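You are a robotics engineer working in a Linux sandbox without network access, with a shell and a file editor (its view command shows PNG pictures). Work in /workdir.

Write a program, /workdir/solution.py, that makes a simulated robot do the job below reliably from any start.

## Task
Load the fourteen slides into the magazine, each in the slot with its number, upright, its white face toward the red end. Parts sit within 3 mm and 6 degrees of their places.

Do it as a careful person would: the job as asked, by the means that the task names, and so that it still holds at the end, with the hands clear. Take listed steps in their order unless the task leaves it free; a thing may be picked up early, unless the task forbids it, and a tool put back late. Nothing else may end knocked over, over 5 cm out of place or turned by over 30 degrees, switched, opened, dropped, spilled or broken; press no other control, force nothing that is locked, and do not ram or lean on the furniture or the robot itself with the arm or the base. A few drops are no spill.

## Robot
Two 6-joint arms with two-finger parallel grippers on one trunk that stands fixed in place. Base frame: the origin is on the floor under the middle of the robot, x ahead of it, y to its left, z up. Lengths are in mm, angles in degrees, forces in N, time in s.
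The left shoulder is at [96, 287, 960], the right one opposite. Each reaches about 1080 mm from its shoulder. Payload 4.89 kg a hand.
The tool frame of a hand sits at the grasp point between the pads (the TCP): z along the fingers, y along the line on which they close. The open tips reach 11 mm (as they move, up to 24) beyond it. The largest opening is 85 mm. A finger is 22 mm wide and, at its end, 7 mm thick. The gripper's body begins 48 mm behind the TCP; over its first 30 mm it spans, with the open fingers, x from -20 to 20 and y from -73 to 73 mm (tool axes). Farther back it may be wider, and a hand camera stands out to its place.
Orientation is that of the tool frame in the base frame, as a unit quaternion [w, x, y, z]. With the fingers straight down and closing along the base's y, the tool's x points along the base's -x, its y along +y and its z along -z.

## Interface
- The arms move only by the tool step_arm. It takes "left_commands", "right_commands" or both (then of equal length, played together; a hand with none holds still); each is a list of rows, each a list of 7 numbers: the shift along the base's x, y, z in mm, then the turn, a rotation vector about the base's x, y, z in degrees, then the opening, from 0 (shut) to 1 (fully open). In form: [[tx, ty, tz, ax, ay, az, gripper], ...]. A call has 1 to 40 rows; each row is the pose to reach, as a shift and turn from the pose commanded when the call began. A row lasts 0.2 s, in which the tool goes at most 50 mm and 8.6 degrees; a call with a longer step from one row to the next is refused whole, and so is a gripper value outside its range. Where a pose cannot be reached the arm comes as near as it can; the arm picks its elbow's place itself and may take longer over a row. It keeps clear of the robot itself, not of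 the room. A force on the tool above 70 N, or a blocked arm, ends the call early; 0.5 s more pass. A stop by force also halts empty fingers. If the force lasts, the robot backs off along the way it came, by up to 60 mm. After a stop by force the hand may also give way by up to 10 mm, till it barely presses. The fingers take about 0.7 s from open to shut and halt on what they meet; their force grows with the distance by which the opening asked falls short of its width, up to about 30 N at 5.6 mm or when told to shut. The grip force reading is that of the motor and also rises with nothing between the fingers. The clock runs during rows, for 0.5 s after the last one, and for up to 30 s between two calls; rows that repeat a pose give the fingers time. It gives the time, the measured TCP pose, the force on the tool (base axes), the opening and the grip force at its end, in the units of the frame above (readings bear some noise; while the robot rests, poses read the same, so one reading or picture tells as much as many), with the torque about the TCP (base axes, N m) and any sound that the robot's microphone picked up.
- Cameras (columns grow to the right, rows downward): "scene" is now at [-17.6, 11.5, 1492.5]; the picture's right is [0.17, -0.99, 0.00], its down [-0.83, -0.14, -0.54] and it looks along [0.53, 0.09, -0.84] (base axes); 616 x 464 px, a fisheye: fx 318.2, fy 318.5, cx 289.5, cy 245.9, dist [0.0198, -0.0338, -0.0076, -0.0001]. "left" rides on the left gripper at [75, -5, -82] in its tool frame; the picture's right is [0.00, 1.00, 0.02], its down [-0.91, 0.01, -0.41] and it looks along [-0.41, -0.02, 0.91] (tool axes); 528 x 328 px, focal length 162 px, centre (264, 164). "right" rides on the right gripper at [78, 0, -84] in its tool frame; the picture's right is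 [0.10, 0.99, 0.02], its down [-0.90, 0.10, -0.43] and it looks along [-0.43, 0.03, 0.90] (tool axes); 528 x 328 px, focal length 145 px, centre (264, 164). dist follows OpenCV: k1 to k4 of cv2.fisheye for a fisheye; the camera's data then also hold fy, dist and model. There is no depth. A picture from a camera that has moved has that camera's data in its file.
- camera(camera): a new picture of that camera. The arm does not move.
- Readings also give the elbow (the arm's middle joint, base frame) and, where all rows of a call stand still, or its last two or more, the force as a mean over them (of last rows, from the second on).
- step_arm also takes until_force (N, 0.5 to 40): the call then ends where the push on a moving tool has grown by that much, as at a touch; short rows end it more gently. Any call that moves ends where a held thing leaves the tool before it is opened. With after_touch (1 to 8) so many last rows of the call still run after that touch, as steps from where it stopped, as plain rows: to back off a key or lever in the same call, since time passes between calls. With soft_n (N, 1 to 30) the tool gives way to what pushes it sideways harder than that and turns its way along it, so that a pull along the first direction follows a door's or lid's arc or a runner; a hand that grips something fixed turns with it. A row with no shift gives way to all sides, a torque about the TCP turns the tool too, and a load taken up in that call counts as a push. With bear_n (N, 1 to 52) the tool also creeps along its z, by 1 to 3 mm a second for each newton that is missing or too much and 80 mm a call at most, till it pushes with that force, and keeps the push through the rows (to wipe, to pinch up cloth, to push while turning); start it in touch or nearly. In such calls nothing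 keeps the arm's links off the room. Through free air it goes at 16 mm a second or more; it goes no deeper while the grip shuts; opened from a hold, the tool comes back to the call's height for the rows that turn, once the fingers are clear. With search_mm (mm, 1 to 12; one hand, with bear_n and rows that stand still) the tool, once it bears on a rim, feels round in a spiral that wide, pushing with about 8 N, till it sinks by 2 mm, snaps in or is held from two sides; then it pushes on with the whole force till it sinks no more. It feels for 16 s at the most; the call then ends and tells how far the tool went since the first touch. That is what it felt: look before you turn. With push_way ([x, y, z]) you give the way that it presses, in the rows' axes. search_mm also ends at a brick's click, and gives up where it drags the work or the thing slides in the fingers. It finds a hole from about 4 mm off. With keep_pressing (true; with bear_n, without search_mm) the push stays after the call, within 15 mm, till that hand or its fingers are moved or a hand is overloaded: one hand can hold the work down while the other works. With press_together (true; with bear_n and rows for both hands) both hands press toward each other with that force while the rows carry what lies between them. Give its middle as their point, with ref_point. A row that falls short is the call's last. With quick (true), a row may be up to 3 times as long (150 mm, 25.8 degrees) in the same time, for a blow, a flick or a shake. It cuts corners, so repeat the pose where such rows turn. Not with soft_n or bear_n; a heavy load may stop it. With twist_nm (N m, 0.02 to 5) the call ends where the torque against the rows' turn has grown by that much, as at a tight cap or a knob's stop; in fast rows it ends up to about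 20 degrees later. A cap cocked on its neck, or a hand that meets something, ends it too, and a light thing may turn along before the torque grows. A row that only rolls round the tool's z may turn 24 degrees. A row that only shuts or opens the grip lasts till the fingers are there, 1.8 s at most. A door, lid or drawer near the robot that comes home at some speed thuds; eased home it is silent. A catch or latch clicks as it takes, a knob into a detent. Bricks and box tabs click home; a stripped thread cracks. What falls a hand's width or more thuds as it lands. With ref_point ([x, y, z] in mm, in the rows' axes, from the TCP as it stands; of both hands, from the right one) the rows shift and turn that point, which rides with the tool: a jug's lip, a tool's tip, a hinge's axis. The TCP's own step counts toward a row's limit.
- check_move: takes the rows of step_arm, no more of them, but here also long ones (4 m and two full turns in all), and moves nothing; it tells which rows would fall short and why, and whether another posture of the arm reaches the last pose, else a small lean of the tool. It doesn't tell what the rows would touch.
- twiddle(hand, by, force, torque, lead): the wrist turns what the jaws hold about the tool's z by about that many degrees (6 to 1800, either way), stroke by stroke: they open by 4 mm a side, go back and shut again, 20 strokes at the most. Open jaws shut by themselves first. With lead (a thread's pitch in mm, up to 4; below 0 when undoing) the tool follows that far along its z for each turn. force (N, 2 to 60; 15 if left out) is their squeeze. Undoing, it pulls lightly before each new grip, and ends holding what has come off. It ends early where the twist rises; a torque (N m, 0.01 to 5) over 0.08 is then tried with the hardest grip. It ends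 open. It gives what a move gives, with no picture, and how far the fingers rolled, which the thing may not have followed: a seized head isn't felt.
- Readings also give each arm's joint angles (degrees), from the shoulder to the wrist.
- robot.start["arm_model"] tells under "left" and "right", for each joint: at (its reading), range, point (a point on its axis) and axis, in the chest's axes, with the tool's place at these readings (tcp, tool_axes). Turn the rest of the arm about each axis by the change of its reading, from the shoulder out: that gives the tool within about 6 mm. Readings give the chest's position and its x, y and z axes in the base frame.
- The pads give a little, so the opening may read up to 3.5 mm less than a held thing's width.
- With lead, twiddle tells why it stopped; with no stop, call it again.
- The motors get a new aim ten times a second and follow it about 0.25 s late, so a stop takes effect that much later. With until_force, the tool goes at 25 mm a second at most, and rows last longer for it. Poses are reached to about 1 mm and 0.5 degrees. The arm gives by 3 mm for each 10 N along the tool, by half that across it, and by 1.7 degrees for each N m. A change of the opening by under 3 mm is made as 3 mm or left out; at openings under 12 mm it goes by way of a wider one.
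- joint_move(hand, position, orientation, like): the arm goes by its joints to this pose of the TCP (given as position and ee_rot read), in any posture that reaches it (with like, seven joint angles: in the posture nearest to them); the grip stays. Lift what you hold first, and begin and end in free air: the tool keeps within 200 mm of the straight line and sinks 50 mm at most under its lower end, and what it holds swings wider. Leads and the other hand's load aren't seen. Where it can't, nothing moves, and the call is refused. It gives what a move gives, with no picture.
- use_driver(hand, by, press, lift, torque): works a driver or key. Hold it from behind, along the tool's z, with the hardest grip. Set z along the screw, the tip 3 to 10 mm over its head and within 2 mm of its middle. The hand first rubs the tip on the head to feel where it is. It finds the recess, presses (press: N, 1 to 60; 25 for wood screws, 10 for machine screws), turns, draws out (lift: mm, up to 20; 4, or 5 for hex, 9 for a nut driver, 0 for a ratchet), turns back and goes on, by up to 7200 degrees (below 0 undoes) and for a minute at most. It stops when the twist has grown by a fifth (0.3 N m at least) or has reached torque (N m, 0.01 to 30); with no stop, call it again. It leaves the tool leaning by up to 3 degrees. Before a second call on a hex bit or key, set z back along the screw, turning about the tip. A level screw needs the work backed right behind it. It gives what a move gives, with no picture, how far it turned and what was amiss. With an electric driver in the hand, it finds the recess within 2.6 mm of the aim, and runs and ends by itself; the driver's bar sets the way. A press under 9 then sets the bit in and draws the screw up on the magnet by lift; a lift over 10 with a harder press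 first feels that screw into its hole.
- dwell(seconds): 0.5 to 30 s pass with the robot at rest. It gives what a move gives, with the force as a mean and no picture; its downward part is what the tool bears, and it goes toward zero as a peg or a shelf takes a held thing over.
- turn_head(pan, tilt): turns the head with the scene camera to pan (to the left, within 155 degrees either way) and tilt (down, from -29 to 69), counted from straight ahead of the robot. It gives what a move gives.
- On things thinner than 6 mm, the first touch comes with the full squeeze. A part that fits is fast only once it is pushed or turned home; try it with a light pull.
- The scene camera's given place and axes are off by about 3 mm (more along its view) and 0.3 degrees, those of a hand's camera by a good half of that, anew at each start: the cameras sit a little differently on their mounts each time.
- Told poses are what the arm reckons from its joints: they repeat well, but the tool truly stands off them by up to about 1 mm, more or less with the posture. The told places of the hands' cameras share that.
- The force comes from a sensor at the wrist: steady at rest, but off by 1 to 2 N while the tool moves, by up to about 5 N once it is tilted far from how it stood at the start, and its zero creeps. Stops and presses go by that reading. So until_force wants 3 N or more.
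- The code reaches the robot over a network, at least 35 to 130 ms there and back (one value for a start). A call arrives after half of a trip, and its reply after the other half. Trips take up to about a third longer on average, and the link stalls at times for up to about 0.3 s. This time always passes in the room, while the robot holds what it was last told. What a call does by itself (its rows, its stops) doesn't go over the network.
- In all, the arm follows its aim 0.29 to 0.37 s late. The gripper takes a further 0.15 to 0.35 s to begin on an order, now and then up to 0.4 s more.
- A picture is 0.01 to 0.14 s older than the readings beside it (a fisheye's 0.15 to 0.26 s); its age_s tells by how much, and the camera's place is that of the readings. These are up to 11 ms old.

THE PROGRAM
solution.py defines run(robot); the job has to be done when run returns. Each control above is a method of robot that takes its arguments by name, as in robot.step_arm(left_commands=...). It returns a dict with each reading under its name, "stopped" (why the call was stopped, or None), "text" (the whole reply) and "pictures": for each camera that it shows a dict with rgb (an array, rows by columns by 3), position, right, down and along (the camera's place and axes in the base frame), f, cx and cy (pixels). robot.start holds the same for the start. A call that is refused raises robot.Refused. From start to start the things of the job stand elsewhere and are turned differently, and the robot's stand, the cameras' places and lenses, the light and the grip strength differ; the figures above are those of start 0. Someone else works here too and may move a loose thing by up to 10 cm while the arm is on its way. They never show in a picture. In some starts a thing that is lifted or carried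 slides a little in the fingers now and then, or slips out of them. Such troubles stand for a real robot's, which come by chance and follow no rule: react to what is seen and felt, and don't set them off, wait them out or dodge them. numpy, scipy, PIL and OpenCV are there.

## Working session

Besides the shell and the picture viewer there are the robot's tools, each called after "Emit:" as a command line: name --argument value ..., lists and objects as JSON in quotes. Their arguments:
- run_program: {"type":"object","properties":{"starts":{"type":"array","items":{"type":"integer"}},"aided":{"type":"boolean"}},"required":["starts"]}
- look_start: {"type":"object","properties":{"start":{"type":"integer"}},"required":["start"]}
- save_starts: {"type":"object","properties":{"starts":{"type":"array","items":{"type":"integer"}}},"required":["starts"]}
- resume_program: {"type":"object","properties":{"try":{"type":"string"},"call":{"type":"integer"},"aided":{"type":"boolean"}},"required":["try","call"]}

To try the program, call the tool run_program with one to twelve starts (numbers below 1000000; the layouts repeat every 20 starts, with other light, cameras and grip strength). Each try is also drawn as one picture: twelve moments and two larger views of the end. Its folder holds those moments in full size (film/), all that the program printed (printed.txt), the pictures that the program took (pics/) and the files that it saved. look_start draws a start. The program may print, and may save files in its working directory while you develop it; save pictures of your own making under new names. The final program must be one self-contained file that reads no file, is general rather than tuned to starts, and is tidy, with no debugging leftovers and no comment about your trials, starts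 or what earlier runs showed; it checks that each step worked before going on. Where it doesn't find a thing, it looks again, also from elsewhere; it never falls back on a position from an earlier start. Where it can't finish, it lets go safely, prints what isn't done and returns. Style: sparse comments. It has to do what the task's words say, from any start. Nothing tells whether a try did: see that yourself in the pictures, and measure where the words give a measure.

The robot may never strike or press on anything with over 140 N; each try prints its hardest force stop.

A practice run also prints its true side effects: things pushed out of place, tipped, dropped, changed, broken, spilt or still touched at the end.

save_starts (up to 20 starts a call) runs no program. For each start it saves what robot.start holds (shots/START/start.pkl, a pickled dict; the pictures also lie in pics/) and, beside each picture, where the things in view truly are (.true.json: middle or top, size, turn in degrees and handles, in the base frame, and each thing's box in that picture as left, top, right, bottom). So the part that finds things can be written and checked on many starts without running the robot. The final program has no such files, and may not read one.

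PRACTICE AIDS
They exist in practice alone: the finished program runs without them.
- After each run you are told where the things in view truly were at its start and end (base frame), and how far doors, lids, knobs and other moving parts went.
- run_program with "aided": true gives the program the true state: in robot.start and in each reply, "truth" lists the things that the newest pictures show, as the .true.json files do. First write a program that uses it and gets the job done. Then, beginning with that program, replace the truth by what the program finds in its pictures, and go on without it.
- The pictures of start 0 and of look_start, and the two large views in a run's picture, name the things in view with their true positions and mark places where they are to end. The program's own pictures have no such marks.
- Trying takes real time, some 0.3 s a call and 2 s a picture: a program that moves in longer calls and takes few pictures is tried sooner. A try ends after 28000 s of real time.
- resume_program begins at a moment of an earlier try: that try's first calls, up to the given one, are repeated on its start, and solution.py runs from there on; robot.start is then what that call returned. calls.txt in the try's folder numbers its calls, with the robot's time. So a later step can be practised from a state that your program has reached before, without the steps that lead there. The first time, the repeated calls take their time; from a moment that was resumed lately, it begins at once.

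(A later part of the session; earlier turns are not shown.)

```bash
cd /workdir; cat src/a_geom.py src/c_arm.py
```

```text
"""Load fourteen numbered slides into their slots of the magazine.

Poses are 4x4 matrices in the base frame (mm, degrees). A box is the matrix that maps the cube [-1, 1]^3 onto it.
Slide frame: x out of the white face, y along its width, z from the top edge to the bottom edge.
Magazine and stand frames: on the table under the middle, z up, x away from the red end or up the steps.
Room frame: at the table's front right corner, z up, x along its right edge.
"""
from contextlib import contextmanager, suppress
from copy import copy
from functools import cached_property, partial
from itertools import product
from operator import itemgetter

import cv2
import numpy as np
from scipy.spatial.transform import Rotation

NUMBERS = range(1, 15)
SIDE, THICK = 50.0, 3.0
BAND = (1.5, 0.0, -18.5)
BAND_SPOTS = np.add(BAND, list(product([1], (-10, 0, 10), (-5, 0, 5))))
SLOT_PITCH, SLOT_FLOOR, WALL_TOP = 12.0, 11.0, 29.0
STEPS = np.array([0.0, 9.5, 22.0, 34.0])
CEILING, STANDOFF = 100.0, 100.0
IN_PLACE = 0.72
TABLE_RANGE = (690.0, 790.0)
# Ways to look at a place: swing round it, distance before it, height over it.
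STANCES = ((0, 165, 220), (15, 145, 175), (-20, 190, 210), (-10, 145, 175), (45, 165, 200), (-45, 165, 200))
# Offsets along and across the magazine at which a slot is felt for, in two goes.
PROBES = (((0, 0), (0, 1.1), (0, -1.1)), ((0, 0), (0, 2), (0, -2), (2.5, 0), (-2.5, 0)))
GAZES = ((5, 46), (-15, 40), (25, 40), (5, 58))
FULL_OPENING, WIDE, NARROW, SQUEEZE = 85.0, 62.0, 56.0, 42.0
DOWN = np.diag([-1.0, 1.0, -1.0, 1.0])
FLIP = np.diag([-1.0, -1.0, 1.0, 1.0])
SYMMETRIES = np.array([np.eye(4), FLIP, DOWN, FLIP @ DOWN])
NOTHING = np.empty((0, 4, 4))


class Trouble(Exception):
    """A step did not work out."""


# ---------------------------------------------------------------- geometry

def shift(x=0.0, y=0.0, z=0.0):
    T = np.eye(4)
    T[:3, 3] = x, y, z
    return T


def turn(axes, degrees):
    T = np.eye(4)
    T[:3, :3] = Rotation.from_euler(axes, degrees, degrees=True).as_matrix()
    return T


def nudge(step):
    """Poses from shifts and rotation vectors, shape (..., 6)."""
    step = np.asarray(step, float)
    flat = step.reshape(-1, 6)
    T = np.tile(np.eye(4), (len(flat), 1, 1))
    T[:, :3, :3] = Rotation.from_rotvec(flat[:, 3:], degrees=True).as_matrix()
    T[:, :3, 3] = flat[:, :3]
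    return T.reshape(step.shape[:-1] + (4, 4))


def difference(A, B):
    """Shift and rotation vector, in base axes, that lead from A to B."""
    spin = Rotation.from_matrix(B[:3, :3] @ A[:3, :3].T).as_rotvec(degrees=True)
    return np.r_[B[:3, 3] - A[:3, 3], spin]


def advance(T, step):
    return shift(*T[:3, 3]) @ nudge(step) @ shift(*-T[:3, 3]) @ T


def apply(T, points):
    return np.asarray(points, float) @ T[:3, :3].T + T[:3, 3]


def inv(T):
    return np.linalg.inv(T)


def length(v):
    return np.linalg.norm(v, axis=-1)


def unit(v):
    return v / np.maximum(length(v), 1e-9)[..., None]


def distance(A, B):
    return length((A - B)[..., :3, 3])


def within(pose, place, radius):
    return length(pose[:2, 3] - place[:2]) < radius


def bearing(v):
    return np.degrees(np.arctan2(v[1], v[0]))


def angle(u, v):
    return np.degrees(np.arccos(np.clip(unit(np.asarray(u, float)) @ unit(np.asarray(v, float)), -1, 1)))


def boxes(*limits):
    return np.array([shift(*np.mean(box, 1)) @ np.diag([*np.ptp(box, axis=1) / 2, 1]) for box in limits])


def joined(groups):
    return np.concatenate([NOTHING, *groups])


def lowest(solids):
    return solids[..., 2, 3] - abs(solids[..., 2, :3]).sum(-1)


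def gap(first, second):
    """A lower bound of the distance between two sets of boxes; negative where they overlap."""
    a, b = np.broadcast_arrays(first[:, None, :3, :3].swapaxes(-1, -2), second[None, :, :3, :3].swapaxes(-1, -2))
    crossed = np.cross(unit(a)[..., :, None, :], unit(b)[..., None, :, :]).reshape(a.shape[:2] + (9, 3))
    axes = unit(np.concatenate([a, b, crossed + 1e-6], 2))
    apart = abs(axes @ (first[:, None, :3, 3:] - second[None, :, :3, 3:]))[..., 0]
    extent = abs(axes @ np.concatenate([a, b], 2).swapaxes(-1, -2)).sum(-1)
    return (apart - extent).max(-1).min()


def first_hit(eye, rays, solids):
    """At which multiple of each ray it enters a box."""
    hits = np.full(len(rays), np.inf)
    for inverse in inv(solids):
        start, pace = apply(inverse, eye)[:, None], 1 / (inverse[:3, :3] @ rays.T + 1e-12)
        near, far = (-start * pace - abs(pace)).max(0), (-start * pace + abs(pace)).min(0)
        hits = np.where(far > np.maximum(near, 0), np.minimum(hits, near), hits)
    return hits


def tip_reach(opening):
    """How far the fingertips stand beyond the TCP; they swing on 57 mm links."""
    return np.sqrt(57.15 ** 2 - (opening / 2 - 4.9) ** 2) - 32.0


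def finger_boxes(opening):
    """Pads (2), finger backs (2), linkages (2) and palm in the tool frame."""
    y, tip = opening / 2, tip_reach(opening)
    parts = (11, y, y + 7, tip - 40, tip), (8, y + 7, y + 12, tip - 40, tip - 8), (20, y - 8, y + 32, -85, tip - 40)
    return boxes(*[[(-x, x), (s * inner, s * outer), z] for x, inner, outer, *z in parts for s in (-1, 1)],
                 [(-20, 20), (-45, 45), (-85, -48)])


def gripper_boxes(opening):
    """The fingers, then body, wrist and camera."""
    return joined([finger_boxes(opening), boxes([(-39, 39), (-45, 45), (-142, -78)],
                                                [(-45, 45), (-45, 45), (-295, -142)],
                                                [(39, 100), (-25, 25), (-118, -72)])])


TIP = tip_reach(SIDE)
PADS = finger_boxes(SIDE)[:2]
SLIDE_BOX = boxes([(-THICK / 2, THICK / 2), (-SIDE / 2, SIDE / 2), (-SIDE / 2, SIDE / 2)])
WINDOW_BOX = boxes([(-2, 2), (-20, 20), (-14, 14)])
MAGAZINE_BOXES = boxes([(-96.5, 96.5), (-43.5, 43.5), (0, 7.8)],
                       [(-88, 88), (-28.8, 28.8), (0, 28.8)],
                       [(-85, 85), (-26, 26), (0, 32)],
                       [(-94.7, -88.6), (-28.7, 28.7), (0, 32.4)])
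MAGAZINE_CORE = boxes([(-94, 94), (-41, 41), (0, 6)],
                      *[[(x - 3, x + 3), (-28, 28), (0, 28)] for x in SLOT_PITCH * np.arange(-7, 8)])
MAGAZINE_SPACE = boxes([(-96.5, 96.5), (-43.5, 43.5), (WALL_TOP, CEILING)])
STAND_BOXES = boxes([(-85, 85), (-115, 115), (0, 9)],
                    *[[(x - 7, x + 7), (-115, 115), (9, top)] for x, top in ((-65, 20), (0, 32), (65, 44))])
STAND_CORE = boxes([(-83, 83), (-113, 113), (0, 7)],
                   *[[(x - 5, x + 5), (-113, 113), (0, top)] for x, top in ((0, 19), (65, 31))])
# Two walls and a shelf, by their lowest and highest corners.
ROOM = np.array([[(-900, 1230, 0), (900, 1500, 999)], [(720, -500, 0), (999, 1500, 999)],
                 [(-900, 1032, 610), (-217, 1500, 999)]])


def slot_pose(magazine, number):
    return magazine @ shift((number - 7.5) * SLOT_PITCH, 0, SLOT_FLOOR + SIDE / 2) @ DOWN


# ---------------------------------------------------------------- arms

class Arm:
    UPPER, FORE, OFFSET, WRIST, HAND, RADIUS = 425.0, 392.0, 134.0, 100.0, 242.0, 45.0

    def __init__(self, name, start):
        self.name = name
        self.side = 1 if name == "left" else -1
        self.base = np.add(start["arm_model"][name]["point"][0], start["chest position"])
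        self.home = shift(*self.base + (475, -self.side * 198, 350)) @ DOWN
        self.mount_error = np.eye(4)
        self.held = None
        self.read(start)
        self.aim = self.pose
        self.opening = min(self.width, FULL_OPENING)
        self.told_mount = inv(self.pose) @ View(start["pictures"][name]).pose

    def read(self, reply):
        w, x, y, z = reply[self.name + "_ee_rot"]
        self.pose = shift(*reply[self.name + "_position"])
        self.pose[:3, :3] = Rotation.from_quat([x, y, z, w]).as_matrix()
        self.width = reply[self.name + "_width"]
        self.force = np.array(reply[self.name + "_ft_force"])

    def posture(self, tool):
        """Heading and the wrist's pitch, roll and spin; the elbow's bend; the forearm's end."""
        wrist = apply(tool, [0, 0, -self.HAND])
        way = wrist - self.base
        heading = bearing(way) + self.side * np.degrees(np.arcsin(min(1, self.OFFSET / length(way[:2]))))
        local = turn("z", -heading) @ tool @ DOWN
        pitch, roll, spin = Rotation.from_matrix(local[:3, :3]).as_euler("YXZ", degrees=True)
        end = wrist + apply(turn("ZY", [heading, pitch]), [-self.WRIST, self.side * self.OFFSET, 0])
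        cosine = (length(end - self.base) ** 2 - self.UPPER ** 2 - self.FORE ** 2) / (2 * self.UPPER * self.FORE)
        return np.array([heading, pitch, roll, spin]), np.degrees(np.arccos(np.clip(cosine, -1, 1))), end

    def reaches(self, tool, table):
        (_, pitch, roll, spin), elbow, end = self.posture(tool)
        return (16 < elbow < 143 and -95 < pitch < 55 and abs(roll) < 54 and abs(spin) < 172
                and min(end[2], apply(tool, [0, 0, -self.HAND])[2]) > table + 150)

    def line(self, tool):
        """Points along the forearm, and at the wrist, the camera and the TCP."""
        (heading, *_), bend, end = self.posture(tool)
        rise = bearing(apply(shift(self.UPPER) @ turn("z", bend), [self.FORE, 0, 0]))
        elbow = self.base + apply(turn("ZYZ", [heading, -rise, -heading]), self.UPPER * unit(end - self.base))
        return np.r_[np.linspace(elbow, end, 25), apply(tool, [(0, 0, -self.HAND), (60, 0, -95), (0, 0, 0)])]

    def swung(self, tool, degrees):
        """The pose after the whole arm has turned inward."""
        return shift(*self.base) @ turn("z", -self.side * degrees) @ shift(*-self.base) @ tool

    def solids(self, tool):
        """Boxes round the gripper and the wrist's links."""
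        (heading, pitch, _, _), _, end = self.posture(tool)
        inward = -self.side * self.OFFSET
        links = boxes([(-45, 45), (self.side * 55, inward), (-45, 45)],
                      [(-58, self.WRIST), (inward - 45, inward + 45), (-45, 45)])
        return joined([tool @ gripper_boxes(self.width if self.held is not None else self.opening),
                       shift(*end) @ turn("ZY", [heading, pitch]) @ links])

    def glide(self, start, goal, speed):
        """Row poses along a straight line, turning the way that the wrist's range allows."""
        first, last = self.posture(start)[0], self.posture(goal)[0]
        count = max(1, int(np.ceil(length(goal[:3, 3] - start[:3, 3]) / speed)))
        while True:
            poses = []
            for t in np.linspace(0, 1, count + 1):
                heading, *wrist = first + t * (last - first)
                place = start[:3, 3] + t * (goal[:3, 3] - start[:3, 3])
                poses.append(shift(*place) @ turn("z", heading) @ turn("YXZ", wrist) @ DOWN)
            widest = max(length(difference(a, b)[3:]) for a, b in zip(poses, poses[1:]))
            if widest <= 8.2:
                return poses[1:]
            count = int(np.ceil(count * widest / 8.1))

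    def path(self, goals, speed):
        poses = [self.aim]
        for goal in goals:
            poses += self.glide(poses[-1], goal, speed)
        return poses[1:]

    def rows(self, poses):
        return [[*difference(self.aim, pose).tolist(), self.opening / FULL_OPENING] for pose in poses]


class Rig:
    """Moves the arms, takes pictures and checks each move's outcome."""

    def __init__(self, robot):
        self.robot = robot
        self.arms = [Arm(name, robot.start) for name in ("left", "right")]
        self.busy = self.arms[0]

    def other(self, arm):
        return self.arms[arm is self.arms[0]]

    def play(self, arm, poses, **options):
        """Runs an arm's row poses. Tells whether a touch ended them."""
        beside = self.other(arm).solids(self.other(arm).aim)
        gaps = [gap(arm.solids(pose), beside) for pose in (arm.aim, *poses)]
        if min(gaps) < min(-1.0, gaps[0] - 0.5):
            raise Trouble("the arms would meet")
        for first in range(0, len(poses), 40):
            part = poses[first:first + 40]
            try:
                reply = self.robot.step_arm(**{arm.name + "_commands": arm.rows(part)}, **options)
            except self.robot.Refused as refusal:
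                raise Trouble(f"a move was refused: {refusal}")
            for hand in self.arms:
                hand.read(reply)
            stopped, error = reply["stopped"] or "", difference(part[-1], arm.pose)
            arm.aim = arm.pose if stopped or length(error) > 8 else advance(part[-1], error / 2)
            for hand in self.arms:
                if hand.held is not None and (hand.width < SIDE - 4.5 or hand is arm and "left the tool" in stopped):
                    hand.held, self.busy = None, hand
                    raise Trouble(f"the slide slipped out of the {hand.name} hand")
            if "as was asked" in stopped:
                return True
            if stopped or length(error) > 8:
                raise Trouble(stopped or "the arm fell short of its goal")
        return False

    def move(self, arm, *goals, speed=45.0):
        self.play(arm, arm.path([*goals, goals[-1]], speed))

    def feel(self, arm, *goals):
        """Moves gently; tells whether something was touched on the way."""
        return self.play(arm, arm.path(goals, 5.0), until_force=5.0)

    def ease(self, arm, *goals):
        if self.feel(arm, *goals):
            raise Trouble(f"something is in the way of the {arm.name} hand")

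    def grip(self, arm, opening):
        arm.opening = opening
        self.move(arm, arm.aim)

    def look(self, arm):
        picture = self.robot.camera(camera=arm.name)["pictures"][arm.name]
        return View(picture, arm.mount_error).among(arm.pose @ finger_boxes(arm.width))
```

```bash
cd /workdir; cat src/e_job.py
```

```text
# ---------------------------------------------------------------- the job

def attempt(step, *arguments):
    """Runs a step and tells whether it worked."""
    try:
        step(*arguments)
    except (Trouble, ValueError, cv2.error) as trouble:
        print(f"Setback: {trouble}")
        return False
    return True


class Job(Rig):

    def __init__(self, robot):
        super().__init__(robot)
        self.bench = Bench(self.arms)

    def travel(self, arm, *goals):
        self.park(self.other(arm))
        self.busy = arm
        self.cross(arm, *goals)

    def cross(self, arm, *goals):
        """Goes by the poses, over everything on the table, and comes down gently to the last."""
        body = joined([gripper_boxes(SIDE), NOTHING if arm.held is None else arm.held @ SLIDE_BOX])
        hang = max(pose[2, 3] - lowest(pose @ body).min() for pose in [arm.aim, *arm.path(goals, 45)])
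        start, *above = [shift(z=max(0, self.bench.table + CEILING + hang - pose[2, 3])) @ pose
                         for pose in (arm.aim, *goals)]
        self.move(arm, start, start, *self.bench.plan_detour(arm, start, above[0]), *above,
                  speed=45 if arm.held is None else 30)
        if distance(above[-1], goals[-1]) > 0.5:
            self.ease(arm, goals[-1])

    def park(self, *arms):
        for arm in arms or self.arms:
            if distance(arm.aim, arm.home) > 20:
                self.cross(arm, arm.home)

    def gaze(self, pan, tilt):
        self.robot.turn_head(pan=pan, tilt=tilt)
        return View(self.robot.camera(camera="scene")["pictures"]["scene"])

    def overview(self):
        """Finds the table, the stands and the magazine with the head's camera."""
        bench, views, findings = self.bench, [], []
        self.park()
        for direction in GAZES:
            views.append(self.gaze(*direction))
            stands = find_stands(views[-1], bench.table)
            guesses = displaced(bench.magazine) if bench.seated else red_ended(views[-1], bench.table)
            share, magazine = find_magazine(views[-1], guesses, stands)
            if share > 0.5:
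                findings.append((len(stands) + share, stands, magazine))
            if share > 0.6 and len(stands) == 2:
                break
        if not findings:
            raise Trouble("the magazine is not to be seen")
        _, bench.stands, magazine = max(findings, key=itemgetter(0))
        if not bench.seated or distance(magazine, bench.magazine) > 12:
            bench.magazine = magazine
        bench.middle = np.mean([bench.magazine, *bench.stands], axis=0)[:3, 3]
        bench.room, bench.loose = find_room(views[0], bench.table), []

    def feel_table(self):
        spot = self.bench.bare_spot()
        arm = self.bench.nearest_arms(spot)[0]
        low, high = (shift(*spot[:2], height + tip_reach(0)) @ DOWN for height in TABLE_RANGE)
        arm.opening = 0.0
        self.travel(arm, high)
        if not self.feel(arm, low):
            raise Trouble("the table was not felt")
        self.bench.table = arm.pose[2, 3] - tip_reach(0) + 0.5
        self.move(arm, shift(z=CEILING) @ arm.aim)
        arm.opening = WIDE

    def calibrate_camera(self, arm):
        bench = self.bench
        for swing in (0, 30, -30):
            centre, views = bench.magazine[:3, 3], []
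            for azimuth, *stance in ((-120, 20, 205, 0), (-60, 92, 160, 30), (0, 20, 235, 0),
                                     (60, 92, 160, 30), (120, 20, 205, 0)):
                tool = eye_pose(arm, centre, bearing(centre - arm.base) + azimuth + swing, *stance)
                if bench.allows(arm, tool):
                    self.travel(arm, tool)
                    views.append(self.look(arm))
            if len(views) >= 3:
                rough = track_magazine(bench.magazine, views)[1]
                share, magazine, error = calibrate(right_way_round(rough, views), views)
                if share > 0.85:
                    bench.magazine, arm.mount_error = magazine, arm.mount_error @ error
                    return
            self.overview()
        raise Trouble(f"the {arm.name} camera does not show the magazine")

    def survey(self, centre):
        """Looks at a place from three sides and takes in what is there."""
        bench, views = self.bench, []
        plan = bench.plan_survey(centre)
        if plan is None:
            raise Trouble("a place is out of the hands' sight")
        arm, tools = plan
        arm.opening = FULL_OPENING
        for tool in tools:
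            self.travel(arm, tool)
            views.append(self.look(arm))
        if not self.follow_fixtures(views, centre):
            self.overview()
            self.follow_fixtures(views, centre)
        bench.loose = [slide for slide in bench.loose if not within(slide.pose, centre, 130)]
        bench.discover(views, centre)
        if within(bench.magazine, centre, 130):
            self.inspect([slot for slot in NUMBERS if bench.occupied(slot, views) != (slot in bench.seated)])

    def follow_fixtures(self, views, centre):
        """Sharpens the poses of what stands near the middle of the views; tells whether it is still there."""
        bench, shares = self.bench, [1.0]
        for k, stand in enumerate(bench.stands):
            if within(stand, centre, 150):
                share, bench.stands[k] = max((track(STAND, pose, views, (5, 5, 0, 0, 0, 2))
                                              for pose in (stand, stand @ FLIP)), key=itemgetter(0))
                shares.append(share + 0.28)
        if within(bench.magazine, centre, 150):
            views = [view.among(bench.loaded()) for view in views]
            share, bench.magazine = track_magazine(bench.magazine, views)
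            if not bench.seated:
                bench.magazine = right_way_round(bench.magazine, views)
            shares.append(share)
        return min(shares) > 0.78

    def search(self, place, count):
        """Surveys a place, the stands, the magazine and then the table, until all slides are accounted for."""
        bench = self.bench
        place = np.array([*place[:2], bench.table])
        grid = apply(bench.room, list(product((190, 400, 610), range(190, 1100, 220), [0])))
        grid = [area for area in grid if bench.plan_survey(area)]
        visited = []
        while len(visited) < count and (not visited or bench.missing() > 0):
            groups = [place], [pose[:3, 3] for pose in (*bench.stands, bench.magazine)], grid
            areas = [area for group in groups for area in sorted(group, key=lambda area: length(area - place))
                     if all(length(area - done) > (80 if group is grid else 50) for done in visited)]
            if not areas:
                return
            visited.append(areas[0])
            attempt(self.survey, areas[0])

    def sight_slide(self, arm, slide):
        """Makes sure that the slide is still there, sharpens its pose and tries to read it."""
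        hiding = self.bench.obstacles(slide)
        view = self.look(arm).among(hiding)
        _, pose = refine_slide(slide.pose, [view, *[old.among(hiding) for old in slide.views]], credit=0.8)
        if slide_rating([view], pose[None], 2.0, credit=0.8)[0] > 0.3:
            slide.pose, slide.views = pose, [*slide.views, view]
        elif not view.dazzled(slide.pose):
            raise Trouble("a slide is not where it was seen")
        slide.pose = slide.read(view, slide.pose)

    def approach(self, arm, slide, tool):
        """Comes down to a pose near a slide, after a look from above."""
        if length(difference(arm.aim, tool)) > 20:
            tips = lowest(tool @ PADS).min()
            self.travel(arm, shift(z=max(0, self.bench.table + CEILING - tips)) @ tool)
            self.sight_slide(arm, slide)
        self.ease(arm, tool)
        self.sight_slide(arm, slide)

    def examine(self, slide):
        """Looks for the number on both faces of a standing slide; a face that can't be seen is taken to be white."""
        bench = self.bench
        for _ in range(2):
            plan = bench.plan_peek(slide.pose, bench.nearest_arms(slide.pose[:3, 3]), len(bench.failures(slide)))
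            if plan is None or slide.evidence.any() or slide.pose[2, 2] > -0.85:
                return
            self.busy, tool = plan
            self.busy.opening = WIDE
            self.approach(self.busy, slide, tool)
            if not slide.evidence.any():
                slide.pose = slide.pose @ FLIP

    def close_on(self, arm, pose):
        self.grip(arm, SQUEEZE)
        if abs(arm.width - SIDE) > 3:
            raise Trouble(f"the {arm.name} hand did not get hold of the slide")
        hold = inv(arm.pose) @ pose
        arm.held = shift(y=-hold[1, 3]) @ hold

    def pick(self, slide):
        arm, hold, opening = self.bench.plan_pick(slide)
        self.busy, arm.opening = arm, opening
        tool = slide.pose @ inv(hold)
        top = 2 * slide.pose[2, 3] - lowest(slide.pose @ SLIDE_BOX)[0]
        self.approach(arm, slide, backed(tool, max(15, top + 6 - lowest(tool @ PADS).min())))
        tool = min(slide.pose @ SYMMETRIES @ inv(hold), key=lambda pose: length(difference(tool, pose)))
        if self.feel(arm, backed(tool, 14), backed(tool, 0 if firm(hold) else -7)):
            self.move(arm, backed(arm.aim, TIP - tip_reach(opening) - 1))
            if not contact(inv(backed(arm.aim, -3)) @ slide.pose):
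                raise Trouble("the fingers met something before they were round the slide")
        self.close_on(arm, slide.pose)
        self.bench.loose.remove(slide)
        self.move(arm, shift(z=25) @ arm.aim, speed=10)
        if not self.sight_hold(arm, slide):
            self.feel(arm, shift(z=-25) @ arm.aim)
            arm.held = None
            raise Trouble("what was lifted does not look like a slide")
        return arm

    def sight_hold(self, arm, slide, *viewers):
        """Sees how the slide sits in the fingers and tries to read it. Tells whether it looks like a slide."""
        hiding = joined([self.bench.obstacles(), *[hand.pose @ finger_boxes(hand.width) for hand in self.arms]])
        views = [self.look(viewer).among(hiding).relative_to(arm.pose) for viewer in (arm, *viewers)]
        rating, hold = find_hold(arm.held, views)
        if rating > 0.3:
            arm.held = hold
        for view in views:
            arm.held = slide.read(view, arm.held)
        return rating > 0.2 or views[0].dazzled(arm.held)

    @contextmanager
    def meeting(self, holder, tool, other_tool):
        """Brings the hands together, and afterwards draws back the one that is empty."""
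        other = self.other(holder)
        other.opening = WIDE
        self.travel(holder, tool)
        self.cross(other, other_tool @ shift(z=-STANDOFF))
        try:
            yield
        finally:
            for arm in (other, holder):
                if arm.held is None:
                    self.grip(arm, WIDE)
                    self.move(arm, arm.aim @ shift(z=-STANDOFF), speed=20)

    def show(self, holder, slide, face):
        viewer, hold = self.other(holder), holder.held @ face
        pose, other = self.bench.plan_show(holder, viewer, hold)
        with self.meeting(holder, pose @ inv(hold), pose @ inv(other)):
            self.move(viewer, pose @ inv(other), speed=25)
            self.sight_hold(holder, slide, viewer)

    def identify(self, arm, slide):
        """The number of the held slide, if need be with the help of the other hand's camera."""
        seated = self.bench.seated
        if not slide.evidence.any() and facing(arm.told_mount[:3, 3], arm.held) > 0:
            arm.held = arm.held @ FLIP
        if slide.number(seated) is None:
            slide.evidence[:] = 0
            self.show(arm, slide, np.eye(4))
        if slide.number(seated) is None:
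            self.show(arm, slide, np.eye(4) if slide.evidence.any() else FLIP)
        if slide.number(seated) is None:
            raise Trouble("a slide's number cannot be read")
        return slide.number(seated)

    def hand_over(self, giver, slide, number):
        taker = self.other(giver)
        pose, hold = self.bench.plan_handover(giver, taker, number)
        with self.meeting(giver, pose @ inv(giver.held), pose @ inv(hold)):
            self.move(taker, pose @ inv(hold) @ shift(z=-25), speed=25)
            self.sight_hold(giver, slide, taker)
            tool = giver.pose @ giver.held @ inv(hold)
            self.ease(taker, tool @ shift(z=-20), tool)
            self.close_on(taker, giver.pose @ giver.held)
            giver.held, self.busy = None, taker
        self.sight_hold(taker, slide, giver)
        return taker

    def sight_magazine(self, arm, view):
        """Sharpens the magazine's pose from close by. Gives the share of its outline that was found."""
        bench = self.bench
        hiding = joined([bench.loaded(), NOTHING if arm.held is None else arm.pose @ arm.held @ SLIDE_BOX])
        share, magazine = fit(MAGAZINE, bench.magazine, [view.among(hiding)], (0.5, 1.5, 0, 0, 0, 0.5))
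        if share > IN_PLACE:
            bench.magazine = magazine
        return share

    def line_up(self, arm, slide, slot, face):
        """Brings the slide over a slot from the magazine's side."""
        bench = self.bench
        for least in (IN_PLACE, IN_PLACE, 0.55):
            above = shift(z=64) @ slot_pose(bench.magazine, slot) @ face @ inv(arm.held)
            aside = np.copysign(80, apply(inv(bench.magazine), arm.aim[:3, 3])[1])
            beside = shift(*bench.magazine[:3, 1] * aside) @ above
            there = distance(arm.aim, above) < 60
            self.travel(arm, beside if bench.allows(arm, beside, above) and not there else above, above)
            if self.sight_magazine(arm, self.look(arm)) > least:
                self.sight_hold(arm, slide)
                return
            self.survey(bench.magazine[:3, 3])
        raise Trouble("the magazine is not where it was seen")

    def insert(self, arm, slide, slot, face=np.eye(4)):
        bench = self.bench
        for again, offsets in enumerate(PROBES):
            if again and bench.plan_survey(bench.magazine[:3, 3]):
                self.survey(bench.magazine[:3, 3])
            self.line_up(arm, slide, slot, face)
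            seat = slot_pose(bench.magazine, slot) @ face
            for k, offset in enumerate(offsets):
                goal = shift(*bench.magazine[:2, :2] @ offset, release_height(arm.held)) @ seat @ inv(arm.held)
                lifted = shift(z=5 if k else 0) @ arm.aim
                self.move(arm, lifted, shift(z=lifted[2, 3] - goal[2, 3]) @ goal, speed=10)
                self.feel(arm, goal)
                short = arm.pose[2, 3] - goal[2, 3]
                if short < 2.5 and self.sight_magazine(arm, self.look(arm)) > 0.55:
                    arm.held, slide.pose, slide.views = None, seat, []
                    self.grip(arm, WIDE)
                    return
                if not 2.5 < short < 18:
                    break
        raise Trouble(f"the slide does not go into slot {slot}")

    def inspect(self, slots):
        """Reads slides in the magazine; only those that show the right number at the right place count as seated."""
        bench = self.bench
        for slot in slots:
            for tries in range(2):
                arms = [arm for arm in (self.busy, self.other(self.busy)) if arm.held is None]
                plan = bench.plan_peek(slot_pose(bench.magazine, slot), arms, tries + bench.round)
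                if plan is None or self.read_slot(*plan, slot):
                    break

    def read_slot(self, arm, tool, slot):
        """Tells whether a slot is in order: either empty, or holding its own slide."""
        bench = self.bench
        arm.opening = WIDE
        self.travel(arm, tool)
        view = self.look(arm)
        share = self.sight_magazine(arm, view)
        seat = slot_pose(bench.magazine, slot)
        match = read_band(view, seat)
        bench.loose = [slide for slide in bench.loose if distance(slide.pose, seat) > 6]
        if match[NUMBERS.index(slot)] > max(0.72, match.max() - 0.04):
            bench.seated.add(slot)
            return True
        if share < 0.55:
            raise Trouble("the magazine is not where it was seen")
        bench.seated.discard(slot)
        if not bench.occupied(slot, [view]):
            return True
        bench.loose.append(Slide(seat, [view]))
        return False

    def load(self, slide):
        bench = self.bench
        self.examine(slide)
        arm = self.pick(slide)
        number = self.identify(arm, slide)
        self.inspect(bench.seated & {number})
        if number in bench.seated:
            raise Trouble(f"a second slide reads {number}")
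        for regrips in range(5):
            if bench.fits(arm, arm.held, number, lift=55):
                break
            if not regrips and (stopover := bench.plan_stopover(arm, arm.held, lift=55)):
                self.insert(arm, slide, *stopover)
                bench.loose.append(slide)
                arm = self.pick(slide)
            else:
                arm = self.hand_over(arm, slide, number)
        else:
            raise Trouble(f"slide {number} does not come upright")
        self.insert(arm, slide, number)
        bench.seated.add(number)
        self.inspect([number])
        if number not in bench.seated:
            raise Trouble(f"slide {number} is not seen in its slot")

    def let_go(self):
        """Empties both hands: what one still holds is set down on the bare table."""
        for arm in sorted(self.arms, key=lambda arm: arm.held is not None):
            if arm.held is not None:
                with suppress(Trouble):
                    tool = shift(*self.bench.bare_spot()) @ DOWN
                    sunk = self.bench.table - lowest(tool @ joined([PADS, arm.held @ SLIDE_BOX])).min()
                    self.travel(arm, shift(z=sunk + 40) @ tool)
                    self.feel(arm, shift(z=sunk - 10) @ tool)
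                arm.held = None
            if arm.opening < NARROW:
                self.grip(arm, min(max(NARROW, arm.width + 6), FULL_OPENING))

    def prepare(self):
        """Finds the room, the table and the fixtures, and calibrates the hands' cameras on the magazine."""
        self.bench.room = find_room(self.gaze(*GAZES[0]), self.bench.table)
        self.overview()
        self.feel_table()
        self.overview()
        calibrated = [attempt(self.calibrate_camera, arm) for arm in self.arms]
        if not any(calibrated):
            raise Trouble("neither hand finds the magazine")

    def load_all(self):
        """Loads every slide that is known; each further round first searches for the missing ones."""
        bench = self.bench
        for stand in bench.stands:
            attempt(self.survey, stand[:3, 3])
        while bench.round < len(STANCES):
            if bench.round:
                attempt(self.overview)
                self.search(bench.magazine[:3, 3], 20)
            while len(bench.setbacks) < 40 and (slide := bench.next_slide()):
                if not attempt(self.load, slide):
                    bench.setbacks.append((slide.pose, self.busy.pose))
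                    attempt(self.let_go)
                    self.search(self.busy.pose[:3, 3], 8)
            attempt(self.survey, bench.magazine[:3, 3])
            if attempt(self.inspect, NUMBERS) and len(bench.seated) == len(NUMBERS):
                return
            bench.round += 1


def run(robot):
    job = Job(robot)
    if any(attempt(job.prepare) for _ in range(3)):
        attempt(job.load_all)
    attempt(job.let_go)
    for arm in job.arms:
        attempt(job.park, arm)
    missing = sorted(set(NUMBERS) - job.bench.seated)
    print(f"Not done: slides {missing} are not in their slots." if missing else "All slides are in their slots.")
```

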